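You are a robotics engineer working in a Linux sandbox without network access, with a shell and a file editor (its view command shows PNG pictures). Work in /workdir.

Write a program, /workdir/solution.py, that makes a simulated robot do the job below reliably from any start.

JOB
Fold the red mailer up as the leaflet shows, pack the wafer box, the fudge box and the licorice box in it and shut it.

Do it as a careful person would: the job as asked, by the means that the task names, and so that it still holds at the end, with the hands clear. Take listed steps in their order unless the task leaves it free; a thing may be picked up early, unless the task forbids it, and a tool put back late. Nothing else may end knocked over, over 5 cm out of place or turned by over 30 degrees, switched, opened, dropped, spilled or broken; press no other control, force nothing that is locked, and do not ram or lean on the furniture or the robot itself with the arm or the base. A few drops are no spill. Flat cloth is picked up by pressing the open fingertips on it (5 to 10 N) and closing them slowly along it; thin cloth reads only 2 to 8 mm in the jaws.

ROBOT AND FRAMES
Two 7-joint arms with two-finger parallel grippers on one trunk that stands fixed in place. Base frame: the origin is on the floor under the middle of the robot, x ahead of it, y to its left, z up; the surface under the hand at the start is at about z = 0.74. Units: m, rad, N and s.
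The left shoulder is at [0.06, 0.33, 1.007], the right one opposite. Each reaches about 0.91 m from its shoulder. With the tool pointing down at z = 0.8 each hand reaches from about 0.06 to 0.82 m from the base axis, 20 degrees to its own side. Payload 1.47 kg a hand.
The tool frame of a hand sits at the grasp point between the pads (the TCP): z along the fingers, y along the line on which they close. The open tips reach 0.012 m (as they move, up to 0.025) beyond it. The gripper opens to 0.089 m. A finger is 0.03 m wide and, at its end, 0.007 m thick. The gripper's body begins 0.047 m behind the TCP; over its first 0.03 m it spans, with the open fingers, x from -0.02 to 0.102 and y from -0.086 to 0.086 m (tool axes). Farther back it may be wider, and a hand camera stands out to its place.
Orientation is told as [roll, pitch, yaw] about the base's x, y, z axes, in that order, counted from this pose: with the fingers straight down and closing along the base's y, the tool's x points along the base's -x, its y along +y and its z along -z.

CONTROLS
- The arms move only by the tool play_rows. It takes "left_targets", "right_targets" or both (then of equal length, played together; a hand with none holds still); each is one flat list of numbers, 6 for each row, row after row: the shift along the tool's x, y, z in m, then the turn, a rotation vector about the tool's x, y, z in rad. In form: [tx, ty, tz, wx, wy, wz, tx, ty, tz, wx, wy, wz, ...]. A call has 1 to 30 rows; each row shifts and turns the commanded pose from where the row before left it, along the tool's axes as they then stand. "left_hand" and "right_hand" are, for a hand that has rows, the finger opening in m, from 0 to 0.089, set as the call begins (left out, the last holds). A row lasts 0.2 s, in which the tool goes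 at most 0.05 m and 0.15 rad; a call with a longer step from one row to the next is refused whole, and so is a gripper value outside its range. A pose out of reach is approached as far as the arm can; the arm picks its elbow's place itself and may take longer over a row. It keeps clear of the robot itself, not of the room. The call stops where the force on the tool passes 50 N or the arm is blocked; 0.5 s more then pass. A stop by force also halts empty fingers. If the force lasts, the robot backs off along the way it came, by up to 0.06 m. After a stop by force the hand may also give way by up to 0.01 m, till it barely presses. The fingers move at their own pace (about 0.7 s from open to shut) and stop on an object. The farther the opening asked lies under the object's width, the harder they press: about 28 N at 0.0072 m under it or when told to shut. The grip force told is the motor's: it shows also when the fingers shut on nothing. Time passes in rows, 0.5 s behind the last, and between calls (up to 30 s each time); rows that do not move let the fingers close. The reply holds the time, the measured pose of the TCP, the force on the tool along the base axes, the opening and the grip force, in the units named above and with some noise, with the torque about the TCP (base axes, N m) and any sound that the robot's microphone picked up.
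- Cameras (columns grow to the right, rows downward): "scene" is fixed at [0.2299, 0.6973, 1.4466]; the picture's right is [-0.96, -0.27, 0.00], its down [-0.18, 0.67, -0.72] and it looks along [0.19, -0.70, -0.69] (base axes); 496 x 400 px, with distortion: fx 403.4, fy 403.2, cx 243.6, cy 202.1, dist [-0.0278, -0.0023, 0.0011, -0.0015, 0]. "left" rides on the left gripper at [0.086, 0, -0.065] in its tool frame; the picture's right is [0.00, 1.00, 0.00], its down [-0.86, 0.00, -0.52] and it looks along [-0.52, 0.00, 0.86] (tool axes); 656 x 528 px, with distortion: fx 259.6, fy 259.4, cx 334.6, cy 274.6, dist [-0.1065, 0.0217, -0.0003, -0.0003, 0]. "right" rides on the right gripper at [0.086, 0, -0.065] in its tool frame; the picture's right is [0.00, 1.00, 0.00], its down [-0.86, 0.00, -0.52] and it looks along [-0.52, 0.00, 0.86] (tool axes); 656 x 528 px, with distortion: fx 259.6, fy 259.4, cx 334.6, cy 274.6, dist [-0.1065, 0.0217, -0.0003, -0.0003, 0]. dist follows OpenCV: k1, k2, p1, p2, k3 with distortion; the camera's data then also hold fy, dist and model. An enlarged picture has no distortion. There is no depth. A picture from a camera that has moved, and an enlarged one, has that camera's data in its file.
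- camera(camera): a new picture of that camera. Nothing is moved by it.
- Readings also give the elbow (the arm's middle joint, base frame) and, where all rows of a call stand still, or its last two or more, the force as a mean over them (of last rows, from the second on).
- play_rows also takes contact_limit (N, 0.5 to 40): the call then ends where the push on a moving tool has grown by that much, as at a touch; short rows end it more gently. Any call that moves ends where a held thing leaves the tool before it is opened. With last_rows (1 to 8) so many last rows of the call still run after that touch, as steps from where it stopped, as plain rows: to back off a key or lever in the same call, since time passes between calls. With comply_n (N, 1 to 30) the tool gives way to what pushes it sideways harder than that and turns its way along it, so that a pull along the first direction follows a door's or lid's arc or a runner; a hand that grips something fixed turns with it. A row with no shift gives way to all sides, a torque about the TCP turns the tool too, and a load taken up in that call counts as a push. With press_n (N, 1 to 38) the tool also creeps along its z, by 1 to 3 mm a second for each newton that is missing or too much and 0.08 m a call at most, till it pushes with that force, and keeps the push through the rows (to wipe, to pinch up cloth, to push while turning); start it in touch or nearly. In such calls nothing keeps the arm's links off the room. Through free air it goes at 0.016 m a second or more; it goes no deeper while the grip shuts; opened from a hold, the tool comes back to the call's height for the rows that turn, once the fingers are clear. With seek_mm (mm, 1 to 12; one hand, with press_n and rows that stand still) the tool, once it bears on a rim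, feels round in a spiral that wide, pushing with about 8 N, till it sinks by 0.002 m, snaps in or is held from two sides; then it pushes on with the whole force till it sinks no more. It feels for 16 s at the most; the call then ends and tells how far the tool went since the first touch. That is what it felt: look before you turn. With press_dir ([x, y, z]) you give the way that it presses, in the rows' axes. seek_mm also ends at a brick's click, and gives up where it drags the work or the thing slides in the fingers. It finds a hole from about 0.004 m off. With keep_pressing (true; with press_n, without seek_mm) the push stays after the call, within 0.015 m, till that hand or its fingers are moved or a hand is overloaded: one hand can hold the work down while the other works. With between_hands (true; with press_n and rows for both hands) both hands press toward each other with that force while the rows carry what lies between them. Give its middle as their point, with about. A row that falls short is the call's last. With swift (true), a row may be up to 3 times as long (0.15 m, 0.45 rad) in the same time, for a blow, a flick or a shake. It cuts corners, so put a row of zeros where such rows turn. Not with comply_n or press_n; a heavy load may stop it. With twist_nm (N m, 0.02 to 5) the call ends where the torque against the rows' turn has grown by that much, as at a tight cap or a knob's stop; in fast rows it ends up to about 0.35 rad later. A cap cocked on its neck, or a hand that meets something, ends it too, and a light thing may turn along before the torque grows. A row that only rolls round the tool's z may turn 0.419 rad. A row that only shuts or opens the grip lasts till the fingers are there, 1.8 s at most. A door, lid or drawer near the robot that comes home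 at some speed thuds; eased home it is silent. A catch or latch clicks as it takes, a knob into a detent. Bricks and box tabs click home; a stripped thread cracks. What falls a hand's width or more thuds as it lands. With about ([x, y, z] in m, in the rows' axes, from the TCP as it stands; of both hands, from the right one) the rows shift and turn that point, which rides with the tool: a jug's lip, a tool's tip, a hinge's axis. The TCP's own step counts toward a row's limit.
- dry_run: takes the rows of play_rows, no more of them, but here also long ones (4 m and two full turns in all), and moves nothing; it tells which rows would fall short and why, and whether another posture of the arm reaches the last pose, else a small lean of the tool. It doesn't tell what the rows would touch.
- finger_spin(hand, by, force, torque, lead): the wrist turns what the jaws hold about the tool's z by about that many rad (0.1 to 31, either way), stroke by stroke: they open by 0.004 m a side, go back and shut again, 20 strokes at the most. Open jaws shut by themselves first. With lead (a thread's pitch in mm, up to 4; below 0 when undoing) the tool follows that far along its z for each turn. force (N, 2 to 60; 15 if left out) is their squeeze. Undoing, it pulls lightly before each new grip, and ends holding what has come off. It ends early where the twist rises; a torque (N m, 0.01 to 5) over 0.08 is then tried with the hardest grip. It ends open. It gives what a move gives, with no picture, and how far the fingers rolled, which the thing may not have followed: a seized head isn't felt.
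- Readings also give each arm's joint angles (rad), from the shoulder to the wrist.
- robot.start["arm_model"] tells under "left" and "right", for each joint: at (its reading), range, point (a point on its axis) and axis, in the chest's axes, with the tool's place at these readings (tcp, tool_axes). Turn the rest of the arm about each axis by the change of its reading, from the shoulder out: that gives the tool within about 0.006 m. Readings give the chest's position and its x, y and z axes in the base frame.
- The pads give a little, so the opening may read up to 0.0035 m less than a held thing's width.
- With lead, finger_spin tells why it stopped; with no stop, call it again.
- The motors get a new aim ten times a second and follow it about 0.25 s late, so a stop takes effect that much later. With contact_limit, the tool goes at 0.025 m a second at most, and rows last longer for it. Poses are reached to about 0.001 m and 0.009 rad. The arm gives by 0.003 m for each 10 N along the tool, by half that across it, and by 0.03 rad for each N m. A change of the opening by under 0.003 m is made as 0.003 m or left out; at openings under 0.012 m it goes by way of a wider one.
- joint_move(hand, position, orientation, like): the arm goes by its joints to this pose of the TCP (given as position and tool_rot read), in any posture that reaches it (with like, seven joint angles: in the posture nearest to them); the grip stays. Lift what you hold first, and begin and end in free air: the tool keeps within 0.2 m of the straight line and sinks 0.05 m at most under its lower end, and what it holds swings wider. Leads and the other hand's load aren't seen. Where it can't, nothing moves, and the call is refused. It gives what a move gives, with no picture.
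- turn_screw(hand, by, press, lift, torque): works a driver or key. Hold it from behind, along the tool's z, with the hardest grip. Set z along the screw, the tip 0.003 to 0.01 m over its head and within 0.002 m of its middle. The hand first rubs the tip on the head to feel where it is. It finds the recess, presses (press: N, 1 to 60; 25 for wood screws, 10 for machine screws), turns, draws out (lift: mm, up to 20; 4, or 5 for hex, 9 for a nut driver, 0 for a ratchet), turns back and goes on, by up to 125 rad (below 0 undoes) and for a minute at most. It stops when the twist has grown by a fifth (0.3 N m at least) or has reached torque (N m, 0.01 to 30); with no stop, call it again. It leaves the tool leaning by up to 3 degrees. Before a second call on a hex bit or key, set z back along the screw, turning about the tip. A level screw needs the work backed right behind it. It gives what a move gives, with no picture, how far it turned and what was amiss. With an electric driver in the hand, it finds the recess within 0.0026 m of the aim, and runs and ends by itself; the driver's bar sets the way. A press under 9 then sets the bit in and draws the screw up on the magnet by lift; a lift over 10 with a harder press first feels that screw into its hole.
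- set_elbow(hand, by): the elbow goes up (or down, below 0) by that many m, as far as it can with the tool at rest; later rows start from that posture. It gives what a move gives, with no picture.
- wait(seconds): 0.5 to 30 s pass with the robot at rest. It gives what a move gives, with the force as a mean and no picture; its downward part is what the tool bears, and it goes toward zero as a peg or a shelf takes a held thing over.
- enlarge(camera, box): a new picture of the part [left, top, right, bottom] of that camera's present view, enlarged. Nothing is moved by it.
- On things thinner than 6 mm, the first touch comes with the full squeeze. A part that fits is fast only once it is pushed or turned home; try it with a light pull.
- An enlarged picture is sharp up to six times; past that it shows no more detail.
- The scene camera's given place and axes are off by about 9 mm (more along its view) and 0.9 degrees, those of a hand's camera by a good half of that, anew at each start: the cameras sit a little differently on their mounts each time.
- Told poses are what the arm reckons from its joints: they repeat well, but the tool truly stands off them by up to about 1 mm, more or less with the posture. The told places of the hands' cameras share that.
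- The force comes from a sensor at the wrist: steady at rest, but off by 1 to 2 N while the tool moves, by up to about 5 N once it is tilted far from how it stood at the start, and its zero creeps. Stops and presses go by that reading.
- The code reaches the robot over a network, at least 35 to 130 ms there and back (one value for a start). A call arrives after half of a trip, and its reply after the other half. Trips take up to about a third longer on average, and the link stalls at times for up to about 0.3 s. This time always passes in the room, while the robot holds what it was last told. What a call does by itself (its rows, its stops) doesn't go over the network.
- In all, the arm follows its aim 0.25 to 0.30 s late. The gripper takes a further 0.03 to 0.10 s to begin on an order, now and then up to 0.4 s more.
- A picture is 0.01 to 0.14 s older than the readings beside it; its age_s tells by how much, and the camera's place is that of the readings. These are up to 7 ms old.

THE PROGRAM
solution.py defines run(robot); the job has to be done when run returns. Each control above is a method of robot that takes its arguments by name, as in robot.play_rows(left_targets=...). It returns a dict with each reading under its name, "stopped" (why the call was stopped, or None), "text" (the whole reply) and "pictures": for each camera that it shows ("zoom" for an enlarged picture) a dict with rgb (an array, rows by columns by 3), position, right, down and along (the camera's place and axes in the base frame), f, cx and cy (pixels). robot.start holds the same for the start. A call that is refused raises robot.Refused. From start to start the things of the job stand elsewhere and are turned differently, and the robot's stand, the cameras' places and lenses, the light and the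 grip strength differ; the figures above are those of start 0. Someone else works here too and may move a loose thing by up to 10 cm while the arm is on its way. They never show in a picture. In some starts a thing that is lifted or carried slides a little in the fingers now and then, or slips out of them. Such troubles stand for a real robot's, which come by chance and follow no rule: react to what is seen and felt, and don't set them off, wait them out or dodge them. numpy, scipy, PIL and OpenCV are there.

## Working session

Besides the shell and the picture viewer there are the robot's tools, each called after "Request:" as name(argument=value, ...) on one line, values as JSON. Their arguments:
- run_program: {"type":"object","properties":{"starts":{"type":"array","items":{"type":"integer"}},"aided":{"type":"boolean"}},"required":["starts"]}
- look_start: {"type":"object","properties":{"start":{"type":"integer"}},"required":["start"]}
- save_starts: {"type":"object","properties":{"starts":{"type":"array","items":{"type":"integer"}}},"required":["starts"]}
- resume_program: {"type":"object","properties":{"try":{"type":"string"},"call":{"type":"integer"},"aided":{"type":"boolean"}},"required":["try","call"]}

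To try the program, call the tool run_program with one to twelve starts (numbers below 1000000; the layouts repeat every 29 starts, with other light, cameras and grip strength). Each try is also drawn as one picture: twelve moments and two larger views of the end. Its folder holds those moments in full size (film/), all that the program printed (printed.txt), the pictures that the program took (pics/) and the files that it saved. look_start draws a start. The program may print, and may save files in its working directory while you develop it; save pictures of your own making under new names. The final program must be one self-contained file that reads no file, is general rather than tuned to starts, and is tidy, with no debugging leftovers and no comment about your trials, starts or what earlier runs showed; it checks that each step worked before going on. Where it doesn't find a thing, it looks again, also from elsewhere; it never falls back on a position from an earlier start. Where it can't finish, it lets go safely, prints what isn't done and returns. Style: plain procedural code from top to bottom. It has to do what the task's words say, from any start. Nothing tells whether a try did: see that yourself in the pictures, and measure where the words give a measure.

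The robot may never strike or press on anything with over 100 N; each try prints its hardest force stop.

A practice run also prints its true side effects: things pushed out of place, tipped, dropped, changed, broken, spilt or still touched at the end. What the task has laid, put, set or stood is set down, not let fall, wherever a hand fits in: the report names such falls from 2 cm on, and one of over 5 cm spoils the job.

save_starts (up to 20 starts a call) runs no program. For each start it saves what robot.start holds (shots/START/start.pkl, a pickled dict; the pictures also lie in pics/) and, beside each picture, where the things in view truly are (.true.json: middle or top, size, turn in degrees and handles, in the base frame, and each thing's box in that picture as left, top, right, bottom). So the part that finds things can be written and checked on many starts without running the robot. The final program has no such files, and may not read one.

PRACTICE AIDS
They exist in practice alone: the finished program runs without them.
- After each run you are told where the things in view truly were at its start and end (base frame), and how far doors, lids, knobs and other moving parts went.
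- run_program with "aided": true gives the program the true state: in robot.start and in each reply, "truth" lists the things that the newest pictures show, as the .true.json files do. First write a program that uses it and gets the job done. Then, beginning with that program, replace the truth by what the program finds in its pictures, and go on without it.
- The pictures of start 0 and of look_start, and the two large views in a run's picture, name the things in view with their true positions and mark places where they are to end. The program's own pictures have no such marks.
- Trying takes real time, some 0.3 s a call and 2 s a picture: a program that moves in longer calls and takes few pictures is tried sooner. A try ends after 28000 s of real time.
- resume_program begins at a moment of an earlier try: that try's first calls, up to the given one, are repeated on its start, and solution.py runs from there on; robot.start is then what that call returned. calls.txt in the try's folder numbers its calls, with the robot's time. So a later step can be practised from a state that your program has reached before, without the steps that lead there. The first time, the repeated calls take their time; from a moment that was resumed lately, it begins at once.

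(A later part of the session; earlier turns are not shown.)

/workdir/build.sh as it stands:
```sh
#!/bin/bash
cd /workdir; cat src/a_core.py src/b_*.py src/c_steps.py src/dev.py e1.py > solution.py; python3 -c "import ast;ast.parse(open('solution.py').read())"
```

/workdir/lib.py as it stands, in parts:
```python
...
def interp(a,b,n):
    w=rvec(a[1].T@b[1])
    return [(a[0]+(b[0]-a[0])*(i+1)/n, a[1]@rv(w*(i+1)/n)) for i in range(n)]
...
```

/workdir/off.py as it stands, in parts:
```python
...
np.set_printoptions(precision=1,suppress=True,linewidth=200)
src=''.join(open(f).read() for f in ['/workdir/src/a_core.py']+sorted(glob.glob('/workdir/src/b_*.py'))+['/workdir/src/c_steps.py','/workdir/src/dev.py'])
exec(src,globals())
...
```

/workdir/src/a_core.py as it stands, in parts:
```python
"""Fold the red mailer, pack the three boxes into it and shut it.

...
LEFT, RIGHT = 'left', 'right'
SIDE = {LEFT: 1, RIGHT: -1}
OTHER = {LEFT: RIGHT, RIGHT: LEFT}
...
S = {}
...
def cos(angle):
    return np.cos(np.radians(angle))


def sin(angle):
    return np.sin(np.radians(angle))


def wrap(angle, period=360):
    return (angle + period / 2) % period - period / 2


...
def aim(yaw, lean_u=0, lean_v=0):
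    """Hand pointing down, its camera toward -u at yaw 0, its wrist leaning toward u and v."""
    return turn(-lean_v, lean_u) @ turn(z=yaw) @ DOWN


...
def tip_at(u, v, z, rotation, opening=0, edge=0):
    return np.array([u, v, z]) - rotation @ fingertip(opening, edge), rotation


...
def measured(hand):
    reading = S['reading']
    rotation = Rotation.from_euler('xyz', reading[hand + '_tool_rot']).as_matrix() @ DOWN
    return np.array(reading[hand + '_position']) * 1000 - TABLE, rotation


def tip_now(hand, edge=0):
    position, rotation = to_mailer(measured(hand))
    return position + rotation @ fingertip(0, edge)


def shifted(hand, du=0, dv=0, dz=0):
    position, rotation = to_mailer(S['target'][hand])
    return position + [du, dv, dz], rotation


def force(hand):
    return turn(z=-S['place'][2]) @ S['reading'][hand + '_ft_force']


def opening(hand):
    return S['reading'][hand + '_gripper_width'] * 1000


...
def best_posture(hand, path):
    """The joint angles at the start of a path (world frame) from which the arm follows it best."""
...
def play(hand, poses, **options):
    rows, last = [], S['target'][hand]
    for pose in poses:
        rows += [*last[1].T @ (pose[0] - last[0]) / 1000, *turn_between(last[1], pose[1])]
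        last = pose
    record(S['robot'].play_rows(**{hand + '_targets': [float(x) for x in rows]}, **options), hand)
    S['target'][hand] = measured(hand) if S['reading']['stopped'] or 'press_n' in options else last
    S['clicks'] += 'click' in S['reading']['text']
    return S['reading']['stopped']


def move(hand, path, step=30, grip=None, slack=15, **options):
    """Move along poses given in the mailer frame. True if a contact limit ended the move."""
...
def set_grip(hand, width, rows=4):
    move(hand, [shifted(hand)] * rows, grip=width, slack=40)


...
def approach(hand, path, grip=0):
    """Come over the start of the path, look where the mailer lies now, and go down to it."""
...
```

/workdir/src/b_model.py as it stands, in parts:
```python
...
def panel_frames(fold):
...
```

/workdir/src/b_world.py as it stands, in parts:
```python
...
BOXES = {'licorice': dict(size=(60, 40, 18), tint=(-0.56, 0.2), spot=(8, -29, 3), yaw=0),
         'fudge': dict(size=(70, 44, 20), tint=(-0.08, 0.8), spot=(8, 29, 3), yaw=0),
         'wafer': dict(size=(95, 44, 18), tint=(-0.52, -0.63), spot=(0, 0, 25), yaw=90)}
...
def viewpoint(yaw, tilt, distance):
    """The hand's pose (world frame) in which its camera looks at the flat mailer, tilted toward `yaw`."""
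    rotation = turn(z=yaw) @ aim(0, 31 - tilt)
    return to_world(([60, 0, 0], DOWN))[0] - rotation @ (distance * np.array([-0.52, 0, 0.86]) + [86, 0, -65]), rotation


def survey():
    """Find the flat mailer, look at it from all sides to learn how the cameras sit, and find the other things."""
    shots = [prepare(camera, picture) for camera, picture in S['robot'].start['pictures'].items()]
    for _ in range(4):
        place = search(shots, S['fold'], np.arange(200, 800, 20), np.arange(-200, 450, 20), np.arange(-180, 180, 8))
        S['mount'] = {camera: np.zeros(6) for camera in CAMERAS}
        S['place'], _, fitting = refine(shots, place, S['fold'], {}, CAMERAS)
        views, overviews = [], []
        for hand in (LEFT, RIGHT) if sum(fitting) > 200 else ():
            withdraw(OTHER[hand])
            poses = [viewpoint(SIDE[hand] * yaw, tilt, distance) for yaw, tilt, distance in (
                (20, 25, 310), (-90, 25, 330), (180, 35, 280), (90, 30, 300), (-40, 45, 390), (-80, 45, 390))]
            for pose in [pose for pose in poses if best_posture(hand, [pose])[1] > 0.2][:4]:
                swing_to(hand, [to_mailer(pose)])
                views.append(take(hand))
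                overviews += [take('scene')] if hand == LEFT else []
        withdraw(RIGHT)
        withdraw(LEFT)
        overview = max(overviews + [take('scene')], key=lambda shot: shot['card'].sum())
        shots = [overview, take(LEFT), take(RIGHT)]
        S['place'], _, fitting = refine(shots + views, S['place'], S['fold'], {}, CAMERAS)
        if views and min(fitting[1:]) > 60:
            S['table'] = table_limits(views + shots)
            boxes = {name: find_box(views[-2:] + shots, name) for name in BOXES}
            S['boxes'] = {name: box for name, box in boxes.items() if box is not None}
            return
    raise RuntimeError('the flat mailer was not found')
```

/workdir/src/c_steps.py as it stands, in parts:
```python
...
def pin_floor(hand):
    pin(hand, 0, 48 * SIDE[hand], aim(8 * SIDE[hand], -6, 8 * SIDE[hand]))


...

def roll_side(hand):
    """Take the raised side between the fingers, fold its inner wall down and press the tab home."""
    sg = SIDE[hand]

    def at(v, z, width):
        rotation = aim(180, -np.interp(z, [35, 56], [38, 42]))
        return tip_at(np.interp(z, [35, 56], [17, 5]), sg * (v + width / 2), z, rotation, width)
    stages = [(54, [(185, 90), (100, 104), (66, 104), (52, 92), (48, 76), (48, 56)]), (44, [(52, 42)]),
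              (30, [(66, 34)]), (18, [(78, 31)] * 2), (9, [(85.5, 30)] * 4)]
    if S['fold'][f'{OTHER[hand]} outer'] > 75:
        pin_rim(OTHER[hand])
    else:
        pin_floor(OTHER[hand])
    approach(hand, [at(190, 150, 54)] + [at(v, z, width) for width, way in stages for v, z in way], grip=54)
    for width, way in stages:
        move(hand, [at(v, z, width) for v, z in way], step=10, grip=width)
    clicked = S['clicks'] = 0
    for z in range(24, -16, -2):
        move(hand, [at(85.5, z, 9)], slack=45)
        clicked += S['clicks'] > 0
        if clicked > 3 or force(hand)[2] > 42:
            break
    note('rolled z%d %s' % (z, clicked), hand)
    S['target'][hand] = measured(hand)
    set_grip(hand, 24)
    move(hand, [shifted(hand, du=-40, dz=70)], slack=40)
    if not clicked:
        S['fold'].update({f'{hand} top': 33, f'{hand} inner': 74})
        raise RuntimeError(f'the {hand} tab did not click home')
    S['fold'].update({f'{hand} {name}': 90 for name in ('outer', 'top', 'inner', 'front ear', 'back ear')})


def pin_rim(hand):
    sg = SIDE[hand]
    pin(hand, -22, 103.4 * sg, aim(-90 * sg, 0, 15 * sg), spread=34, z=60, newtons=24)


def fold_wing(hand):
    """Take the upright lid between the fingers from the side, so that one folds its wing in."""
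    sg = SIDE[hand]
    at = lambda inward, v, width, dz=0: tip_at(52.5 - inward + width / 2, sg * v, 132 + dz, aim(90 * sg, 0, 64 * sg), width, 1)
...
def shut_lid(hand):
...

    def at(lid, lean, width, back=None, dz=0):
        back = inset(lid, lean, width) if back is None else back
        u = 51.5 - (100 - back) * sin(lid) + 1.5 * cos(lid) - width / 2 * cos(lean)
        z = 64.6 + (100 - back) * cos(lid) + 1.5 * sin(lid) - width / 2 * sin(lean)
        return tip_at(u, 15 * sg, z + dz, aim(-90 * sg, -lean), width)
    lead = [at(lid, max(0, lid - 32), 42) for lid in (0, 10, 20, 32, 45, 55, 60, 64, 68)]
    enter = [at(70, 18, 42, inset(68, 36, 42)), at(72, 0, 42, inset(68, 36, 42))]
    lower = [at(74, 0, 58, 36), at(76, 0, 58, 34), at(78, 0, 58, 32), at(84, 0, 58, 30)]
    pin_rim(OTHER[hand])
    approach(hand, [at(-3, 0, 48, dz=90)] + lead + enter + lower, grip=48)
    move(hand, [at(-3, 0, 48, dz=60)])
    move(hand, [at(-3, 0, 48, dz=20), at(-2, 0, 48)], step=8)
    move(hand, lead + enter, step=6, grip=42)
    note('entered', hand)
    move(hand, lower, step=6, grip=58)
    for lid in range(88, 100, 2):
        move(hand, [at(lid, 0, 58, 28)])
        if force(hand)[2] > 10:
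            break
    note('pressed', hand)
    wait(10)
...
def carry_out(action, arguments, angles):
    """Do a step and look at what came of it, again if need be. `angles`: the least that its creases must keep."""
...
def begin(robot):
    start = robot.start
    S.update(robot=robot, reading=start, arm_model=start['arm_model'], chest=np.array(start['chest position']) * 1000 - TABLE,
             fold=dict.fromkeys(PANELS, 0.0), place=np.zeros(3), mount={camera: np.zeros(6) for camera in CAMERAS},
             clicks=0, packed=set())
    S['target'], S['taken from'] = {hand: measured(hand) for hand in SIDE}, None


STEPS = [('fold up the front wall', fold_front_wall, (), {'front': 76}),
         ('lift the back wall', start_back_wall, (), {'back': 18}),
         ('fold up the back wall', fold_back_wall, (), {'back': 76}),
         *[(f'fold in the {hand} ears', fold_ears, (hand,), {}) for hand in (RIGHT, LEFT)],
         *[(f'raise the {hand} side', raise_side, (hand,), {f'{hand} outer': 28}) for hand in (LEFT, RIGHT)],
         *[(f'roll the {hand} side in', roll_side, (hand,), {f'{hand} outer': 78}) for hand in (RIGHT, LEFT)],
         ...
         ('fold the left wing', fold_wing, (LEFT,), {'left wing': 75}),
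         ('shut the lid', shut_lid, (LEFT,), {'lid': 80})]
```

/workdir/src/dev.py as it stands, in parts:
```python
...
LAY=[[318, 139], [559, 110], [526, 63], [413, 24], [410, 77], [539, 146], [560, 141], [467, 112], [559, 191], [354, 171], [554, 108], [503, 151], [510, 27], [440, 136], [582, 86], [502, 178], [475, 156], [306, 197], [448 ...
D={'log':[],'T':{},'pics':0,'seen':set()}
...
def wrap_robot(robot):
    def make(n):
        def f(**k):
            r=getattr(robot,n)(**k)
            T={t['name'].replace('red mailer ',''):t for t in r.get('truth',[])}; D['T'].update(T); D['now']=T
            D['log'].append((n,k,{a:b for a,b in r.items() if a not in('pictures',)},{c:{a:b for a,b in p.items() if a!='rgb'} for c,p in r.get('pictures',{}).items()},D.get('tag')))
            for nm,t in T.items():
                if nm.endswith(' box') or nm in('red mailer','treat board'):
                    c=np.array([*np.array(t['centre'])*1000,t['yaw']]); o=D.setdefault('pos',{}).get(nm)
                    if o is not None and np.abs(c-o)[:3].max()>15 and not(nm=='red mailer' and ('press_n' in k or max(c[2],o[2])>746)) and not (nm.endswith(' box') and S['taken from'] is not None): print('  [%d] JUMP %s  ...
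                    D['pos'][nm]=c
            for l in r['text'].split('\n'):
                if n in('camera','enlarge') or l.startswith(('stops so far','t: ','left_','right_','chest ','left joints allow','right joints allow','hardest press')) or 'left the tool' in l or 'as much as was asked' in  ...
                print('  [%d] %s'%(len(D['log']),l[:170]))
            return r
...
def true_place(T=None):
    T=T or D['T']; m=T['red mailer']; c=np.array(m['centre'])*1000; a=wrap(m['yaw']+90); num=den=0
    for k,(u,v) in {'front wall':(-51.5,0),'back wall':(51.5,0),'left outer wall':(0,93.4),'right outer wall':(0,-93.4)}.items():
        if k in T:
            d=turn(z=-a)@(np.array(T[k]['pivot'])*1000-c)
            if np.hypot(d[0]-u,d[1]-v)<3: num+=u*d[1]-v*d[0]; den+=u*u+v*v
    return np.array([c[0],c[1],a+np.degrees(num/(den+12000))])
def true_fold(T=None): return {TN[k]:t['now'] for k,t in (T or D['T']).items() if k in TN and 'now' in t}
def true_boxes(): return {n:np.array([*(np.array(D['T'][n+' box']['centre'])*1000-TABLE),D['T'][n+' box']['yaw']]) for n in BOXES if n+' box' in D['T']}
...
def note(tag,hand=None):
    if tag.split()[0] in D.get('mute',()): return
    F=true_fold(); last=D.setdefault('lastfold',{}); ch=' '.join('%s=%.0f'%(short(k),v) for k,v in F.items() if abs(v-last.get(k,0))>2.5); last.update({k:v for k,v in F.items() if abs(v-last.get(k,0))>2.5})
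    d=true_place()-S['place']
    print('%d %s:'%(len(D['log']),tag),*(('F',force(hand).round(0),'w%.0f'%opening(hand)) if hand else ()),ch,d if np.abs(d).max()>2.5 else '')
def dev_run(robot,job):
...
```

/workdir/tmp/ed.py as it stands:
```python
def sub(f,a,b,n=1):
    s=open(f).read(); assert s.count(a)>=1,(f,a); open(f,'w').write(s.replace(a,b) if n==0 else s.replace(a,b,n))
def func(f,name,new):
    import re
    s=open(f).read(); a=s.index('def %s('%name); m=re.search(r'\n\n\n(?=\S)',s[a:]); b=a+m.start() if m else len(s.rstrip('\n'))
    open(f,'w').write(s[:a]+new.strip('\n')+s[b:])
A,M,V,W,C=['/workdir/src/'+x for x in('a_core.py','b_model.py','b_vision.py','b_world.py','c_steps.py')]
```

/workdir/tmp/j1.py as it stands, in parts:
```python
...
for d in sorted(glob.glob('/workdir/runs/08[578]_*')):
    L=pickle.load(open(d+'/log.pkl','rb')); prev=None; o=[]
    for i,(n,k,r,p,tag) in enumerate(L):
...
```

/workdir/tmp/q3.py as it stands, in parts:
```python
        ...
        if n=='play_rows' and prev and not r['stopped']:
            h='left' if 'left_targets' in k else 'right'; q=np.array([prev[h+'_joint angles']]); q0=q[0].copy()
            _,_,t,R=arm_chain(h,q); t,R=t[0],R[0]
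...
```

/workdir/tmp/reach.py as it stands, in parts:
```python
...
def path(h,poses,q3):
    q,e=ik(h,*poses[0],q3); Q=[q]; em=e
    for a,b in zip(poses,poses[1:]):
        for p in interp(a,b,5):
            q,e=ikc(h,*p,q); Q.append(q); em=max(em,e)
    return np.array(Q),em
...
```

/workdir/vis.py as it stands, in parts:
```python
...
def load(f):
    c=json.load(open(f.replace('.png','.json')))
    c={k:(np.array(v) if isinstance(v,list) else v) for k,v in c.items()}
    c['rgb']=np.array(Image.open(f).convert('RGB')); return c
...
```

```bash
cd /workdir && cat > tmp/r1.py <<'E'
import sys; sys.path.insert(0,'/workdir')
from off import *
for d in sorted(glob.glob('/workdir/runs/%s_*'%sys.argv[1])):
    L=pickle.load(open(d+'/log.pkl','rb')); TT={}; on=None
    for i,(n,k,r,p,tag) in enumerate(L):
        TT.update({t['name'].replace('red mailer ',''):t for t in r.get('truth',[])})
        h='left' if 'left_targets' in k else 'right'
        if k.get(h+'_hand')==0.009: on=h; print('\n',d[-7:],h[0],i+1,end=' ')
        elif on and (h+'_hand' in k or n!='play_rows'): on=None
        if on:
            S['place']=true_place(TT); S['reading']=r; F=true_fold(TT); t=tip_now(h)
            print('%s%.0f:%.0f/%.0f/%.0f'%('*' if 'click' in r['text'] else '',force(h)[2],F[h+' outer'],F[h+' top'],F[h+' inner']),end=' ')
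            if k.get(h+'_hand')==0.009: print('[%.0f,%.1f f%.0f b%.0f]'%(t[0],t[1],F['front'],F['back']),end=' ')
E
python3 tmp/r1.py '08[89]' | cut -c1-330
```

```text
 start46 r 400 -0:90/52/124 [16,-89.4 f88 b85] 8:90/56/122 6:90/58/121 7:90/59/120 0:90/64/116 9:90/64/116 13:90/64/116 16:90/64/116 20:90/64/116 23:90/66/114 25:90/73/107 *2:90/93/86 25:90/94/86 29:90/94/86 32:90/94/86 36:90/94/86 
 start46 l 443 1:90/48/126 [17,88.4 f89 b88] 3:90/57/121 5:90/58/120 8:90/59/120 13:90/64/116 14:90/76/104 *17:90/81/99 4:90/87/94 22:90/88/92 26:90/92/89 30:90/94/87 
 start47 r 455 1:90/51/124 [15,-88.1 f86 b85] 8:90/55/122 5:90/58/121 6:90/59/120 9:90/60/119 12:90/60/119 14:90/64/116 16:90/75/105 *18:90/82/99 20:90/87/94 23:90/88/93 25:90/90/90 
 start47 l 494 0:90/51/125 [16,88.2 f89 b89] 7:90/55/123 1:90/58/121 5:90/58/120 8:90/63/112 14:90/66/114 18:90/66/114 23:90/69/111 24:90/79/102 *28:90/82/98 33:90/87/94 37:90/90/90 42:90/93/87 
 start29 r 416 1:90/54/123 [13,-90.1 f87 b85] 8:90/57/121 1:90/60/120 5:90/60/119 7:90/60/119 10:90/61/119 12:90/63/117 14:90/67/112 15:90/80/100 *17:90/80/100 19:90/84/96 23:90/86/94 25:90/88/92 
 start29 l 461 3:90/52/124 [17,88.8 f89 b88] 11:90/56/122 8:90/58/121 11:90/59/120 1:90/69/111 14:90/73/106 *18:90/81/98 2:90/85/95 22:90/86/94 25:90/88/92 30:90/92/89 
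 start31 r 405 4:90/51/124 [16,-89.9 f88 b85] 6:90/56/122 6:90/57/121 7:90/58/120 11:90/58/120 13:90/59/119 15:90/68/111 18:90/69/110 3:90/69/110 21:90/69/110 27:90/69/110 27:90/69/110 32:90/69/110 35:90/69/110 38:90/69/110 42:90/69/110 
 start31 r 478 0:32/40/118 [16,-91.3 f86 b75] 1:35/40/121 1:35/40/122 2:34/40/124 3:33/40/124 5:28/40/124 7:22/40/124 10:22/40/124 12:20/40/124 16:18/40/123 19:17/40/123 22:14/40/123 23:10/40/122 23:3/40/122 24:4/40/122 27:4/40/122 31:4/40/122 34:5/40/122 36:5/40/122 39:5/40/122 42:5/40/122 
 start31 r 534 2:-0/39/108 [15,-92.9 f85 b75] 2:-0/39/114 2:-0/39/116 2:-0/39/118 3:-0/39/119 3:-0/39/120 6:-0/39/121 9:-0/39/122 12:-0/39/122 14:-0/39/122 16:-0/39/122 19:-0/39/122 22:-0/39/123 25:-0/39/123 26:-0/39/123 29:-0/39/124 31:-0/39/124 34:-0/39/125 36:-0/39/125 39:-0/39/125 42:-0/39/125 
 start34 r 409 2:90/50/125 [15,-88.4 f86 b85] 4:90/57/121 4:90/59/120 1:90/59/120 7:90/63/116 10:90/63/116 15:90/63/116 17:90/63/116 22:90/65/115 23:90/71/109 *25:90/80/100 28:90/82/98 31:90/85/95 33:90/87/93 
 start34 l 458 0:90/49/126 [14,88.8 f89 b88] 7:90/54/123 4:90/57/121 7:90/59/120 11:90/60/119 14:90/67/113 *15:90/80/100 18:90/82/99 3:90/87/93 26:90/93/88 30:90/94/87 
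 start36 r 398 0:90/46/127 [16,-87.9 f88 b86] 9:90/51/124 7:90/55/122 5:90/57/121 9:90/59/120 11:90/59/120 14:90/62/118 *14:90/80/99 17:90/81/99 3:90/86/94 23:90/88/92 25:90/90/90 
 start36 l 442 0:90/45/127 [16,88.1 f89 b88] 8:90/52/124 8:90/55/122 12:90/57/121 15:90/59/119 19:90/69/109 24:90/70/109 27:90/70/109 33:90/70/109 4:90/68/112 *35:90/95/86 40:90/95/86 45:90/95/86 
 start37 r 376 2:90/53/124 [18,-89.5 f86 b86] 8:90/56/122 0:90/59/120 5:90/60/120 6:90/60/119 10:90/60/119 12:90/61/118 15:90/68/112 16:90/78/102 *19:90/80/100 23:90/86/94 25:90/86/94 28:90/89/92 
 start37 l 421 0:90/49/126 [18,88.4 f89 b88] 6:90/57/121 -0:90/59/120 4:90/59/120 8:90/60/120 12:90/60/119 14:90/70/110 *17:90/81/98 1:90/86/94 21:90/88/93 26:90/90/90 31:90/93/88 
```

```bash
cd /workdir && cat > tmp/r2.py <<'E'
import sys; sys.path.insert(0,'/workdir')
from off import *
for d in sorted(glob.glob('/workdir/runs/%s_*'%sys.argv[1])):
    L=pickle.load(open(d+'/log.pkl','rb')); TT={}; on=None
    for i,(n,k,r,p,tag) in enumerate(L):
        TT.update({t['name'].replace('red mailer ',''):t for t in r.get('truth',[])})
        h='left' if 'left_targets' in k else 'right'
        if k.get(h+'_hand')==0.009 and on is None: on=h; done=0; last=None; print('\n',d[-2:],h[0],end=' ')
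        elif on and (k.get(h+'_hand')==0.024 or n!='play_rows'): on=None
        if on and not done:
            S['place']=true_place(TT); S['reading']=r; F=true_fold(TT); o,t,n_=F[h+' outer'],F[h+' top'],F[h+' inner']
            v=93.4+63*cos(o)+6.8*cos(o+t)+63.8*cos(o+t+n_); z=1.5+63*sin(o)+6.8*sin(o+t)+63.8*sin(o+t+n_)
            done='click' in r['text']
            if o>80 and (force(h)[2]>11 or done): print('%s%.0f:%.1f/%.1f w%.1f'%('*' if done else '',force(h)[2],v,z,opening(h)) if last!=(round(v,1),round(z,1)) else '%.0f'%force(h)[2],end=' '); last=(round(v,1),round(z,1))
E
python3 tmp/r2.py '08[89]' | cut -c1-260
```

```text
 46 r 13:87.1/3.7 w9.3 16:87.0/3.7 w9.3 20:87.1/3.7 w9.6 23:87.0/3.4 w9.6 25:87.0/2.7 w9.6 *2:85.9/0.3 w10.2 
 46 l 13:86.7/3.7 w9.6 14:86.7/2.3 w9.9 *17:86.7/1.8 w9.6 
 47 r 12:86.8/4.0 w9.6 14:87.1/3.7 w9.6 16:86.9/2.4 w9.6 *18:87.1/1.7 w9.6 
 47 l 14:87.0/3.4 w9.2 18:87.1/3.4 w9.2 23:87.1/3.1 w9.2 24:87.1/2.0 w9.6 *28:87.1/1.6 w9.6 
 29 r 12:87.0/3.8 w9.2 14:87.0/3.3 w9.6 15:87.0/1.9 w9.6 17 
 29 l 14:85.9/2.7 w10.0 *18:86.0/1.8 w10.0 
 31 r 13:85.8/4.2 w10.1 15:85.7/3.3 w10.4 18:85.7/3.1 w10.1 21:85.8/3.1 w10.1 27 27 32 35 38 42:85.7/3.1 w10.8 
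 31 r 
 31 r 
 34 r 15:87.1/3.7 w9.2 17 22:87.0/3.5 w9.2 23:87.1/2.9 w9.2 *25:87.0/1.9 w9.7 
 34 l 14:87.0/3.3 w9.2 *15:87.0/1.9 w9.7 
 36 r 11:86.2/4.1 w9.9 14:86.5/3.9 w9.7 *14:86.5/1.9 w9.7 
 36 l 12:85.2/4.4 w10.8 15:85.7/4.2 w9.9 19:85.5/3.1 w10.3 24 27 33 *35:87.1/0.2 w10.8 
 37 r 12:86.9/4.0 w9.2 15:87.0/3.3 w9.7 16:87.0/2.1 w9.7 *19:87.1/1.9 w9.2 
 37 l 12:86.6/4.0 w9.7 14:86.6/3.0 w9.7 *17:86.6/1.8 w9.7 
```

```bash
cd /workdir && cat > tmp/p2.py <<'E'
from ed import *
func(C,'roll_side','''
def roll_side(hand):
    """Take the raised side between the fingers, fold its inner wall down and press the tab home."""
    sg = SIDE[hand]

    def at(v, z, width):
        rotation = aim(180, -np.interp(z, [35, 56], [38, 42]))
        return tip_at(np.interp(z, [35, 56], [17, 5]), sg * (v + width / 2), z, rotation, width)
    stages = [(54, [(190, 150), (185, 90), (100, 104), (66, 104), (52, 92), (48, 76), (48, 56)]),
              (44, [(52, 42)]), (30, [(66, 34)]), (18, [(78, 31)] * 2)]
    if S['fold'][f'{hand} inner'] > 55:
        stages[:1] = [(89, [(58, 140), (58, 46)]), (70, [(52, 50)] * 2), (54, [(48, 52)] * 2)]
    if S['fold'][f'{OTHER[hand]} outer'] > 75:
        pin_rim(OTHER[hand])
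    else:
        pin_floor(OTHER[hand])
    approach(hand, [at(v, z, width) for width, way in stages for v, z in way], grip=stages[0][0])
    for width, way in stages:
        move(hand, [at(v, z, width) for v, z in way], step=10, grip=width)
    clicked = S['clicks'] = 0
    for width, most in D.get('cycles', ((9, 30), (6, 38), (10, 38), (7, 42))):
        v = 85.5
        move(hand, [at(v, 30, width)] * 4, grip=width, slack=45)
        for z in range(24, -20, -2):
            move(hand, [at(v, z, width)], slack=45)
            v += np.clip(0.3 * (sg * force(hand)[1] - 2), 0, 1)
            clicked += S['clicks'] > 0
            if clicked > 3 or force(hand)[2] > (42 if clicked else most):
                break
        note('rolled z%d %s' % (z, clicked), hand)
        if clicked:
            break
    S['target'][hand] = measured(hand)
    set_grip(hand, 24)
    move(hand, [shifted(hand, du=-40, dz=70)], slack=40)
    if not clicked:
        S['fold'].update({f'{hand} top': 36, f'{hand} inner': 74})
        raise RuntimeError(f'the {hand} tab did not click home')
    S['fold'].update({f'{hand} {name}': 90 for name in ('outer', 'top', 'inner', 'front ear', 'back ear')})
''')
sub(C,"def at(lid, lean, width, back=None, dz=0):","def at(lid, lean, width, back=None, du=0, dz=0):")
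sub(C,"return tip_at(u, 15 * sg, z + dz, aim(-90 * sg, -lean), width)","return tip_at(u + du, 15 * sg, z + dz, aim(-90 * sg, -lean), width)")
sub(C,"""    move(hand, [at(-3, 0, 48, dz=60)])
    move(hand, [at(-3, 0, 48, dz=20), at(-2, 0, 48)], step=8)
""","""    rotation, origin = panel_frames(S['fold'])['tuck']
    onto_flap = np.clip((rotation @ [253, 0, 0] + origin)[0] - 5.5, 10, 30)
    move(hand, [at(-3, 0, 48, du=onto_flap, dz=70)])
    move(hand, [at(-3, 0, 48, du=onto_flap, dz=32), at(-3, 0, 48, du=7, dz=16), at(-2, 0, 48)], step=6)
    note('onflap %.0f' % onto_flap, hand)
    if force(hand)[2] < 1.5:
        raise RuntimeError('the finger missed the tuck flap')
""")
sub(C,"{'lid': 80})]","{'lid': 80, 'tuck': 0})]")
sub(W,"""            for pose in [pose for pose in poses if best_posture(hand, [pose])[1] > 0.2][:4]:
""","""            poses = [pose for pose in poses if np.linalg.norm((pose[0] - measured(OTHER[hand])[0])[:2]) > 190]
            for pose in [pose for pose in poses if best_posture(hand, [pose])[1] > 0.2][:4]:
""")
sub('/workdir/src/dev.py',"""            r=getattr(robot,n)(**k)
""","""            try: r=getattr(robot,n)(**k)
            except robot.Refused as e:
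                if str(e)[:60] not in D['seen']: print('  [%d] refused'%len(D['log']),str(e)[:200])
                D['seen'].add(str(e)[:60]); raise
""")
E
cd tmp && python3 p2.py && cd .. && cat > tmp/s2.py <<'E'
import sys; sys.path.insert(0,'/workdir')
from off import *
st=pickle.load(open('/workdir/shots/4/start.pkl','rb'))
begin(types.SimpleNamespace(start=st))
S['reading']=dict(st); S['reading']['left_joint angles']=[-0.38,-0.2,-0.04,2.05,0.24,1.41,1.1]; S['reading']['right_joint angles']=[-0.71,-0.44,0.87,2.11,0.61,1.34,1.54]
for k in range(29):
    T=json.load(open(glob.glob('/workdir/shots/%d/pics/*scene.true.json'%k)[0])); T=T if isinstance(T,list) else T.get('things',T.get('truth')); m=[t for t in T if t['name']=='red mailer'][0]
    S['place']=np.array([m['centre'][0]*1000,m['centre'][1]*1000,wrap(m['yaw']+90)]); o=''
    for hand in (LEFT,RIGHT):
        poses=[viewpoint(SIDE[hand]*yaw,tilt,d) for yaw,tilt,d in ((20,25,310),(-90,25,330),(180,35,280),(90,30,300),(-40,45,390),(-80,45,390))]
        o+=' '+''.join('x' if np.linalg.norm(p[0][:2]-[440,150-290*SIDE[hand]])<190 else '-' if best_posture(hand,[p])[1]<=0.2 else '%d'%i for i,p in enumerate(poses))
    print(k,o,end=' |')
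E
python3 tmp/s2.py
```

```text
0  0123-5 012345 |1  012345 ----45 |2  012345 01--45 |3  x1xx45 012345 |4  012x45 012345 |5  012345 01--45 |6  012345 ----45 |7  012345 01--45 |8  012345 ----45 |9  012345 012x45 |10  012345 01--45 |11  012345 01--45 |12  012x45 012345 |13  012x45 012345 |14  012345 ----45 |15  012345 ----45 |16  012345 01--45 |17  012345 012345 |18  012345 01-x45 |19  012345 012345 |20  012345 012345 |21  012345 01-x45 |22  012345 012345 |23  012345 012345 |24  012345 012345 |25  012345 012345 |26  x1-x45 01-345 |27  012345 -1--45 |28  012345 ----45 |
```

```bash
cd /workdir && cat > e1.py <<'E'
D['mute']=('pressed','peel','front','back','ear','side','stage','down','picked','wing','tuck','entered','seen','slid')
def job():
    D['tag']='survey'; survey(); D['tag']=None; B=true_boxes()
    k=int(np.argmin(np.linalg.norm(np.array(LAY)-S['place'][:2],axis=1)))
    print('layout',k,'err',S['place']-true_place(),'table',[int(x) for x in S['table']],'boxes',[int(np.abs(S['boxes'][n]-B[n])[:3].max()) if n in S['boxes'] and n in B else None for n in BOXES])
    for words,action,*step in STEPS:
        if action is roll_side and k==9: D['cycles']=((9,12),(6,38),(10,38),(7,42))
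        if action is roll_side and k==4:
            def action(h,n=[]):
                D.pop('cycles',0)
                if not n: D['cycles']=((9,12),); n.append(1)
                roll_side(h)
        carry_out(action,*step)
    note('end')
def run(robot):
    def j():
        S['place']=np.zeros(3); job()
    dev_run(robot,j)
E
./build.sh
```

```text
(no output)
```

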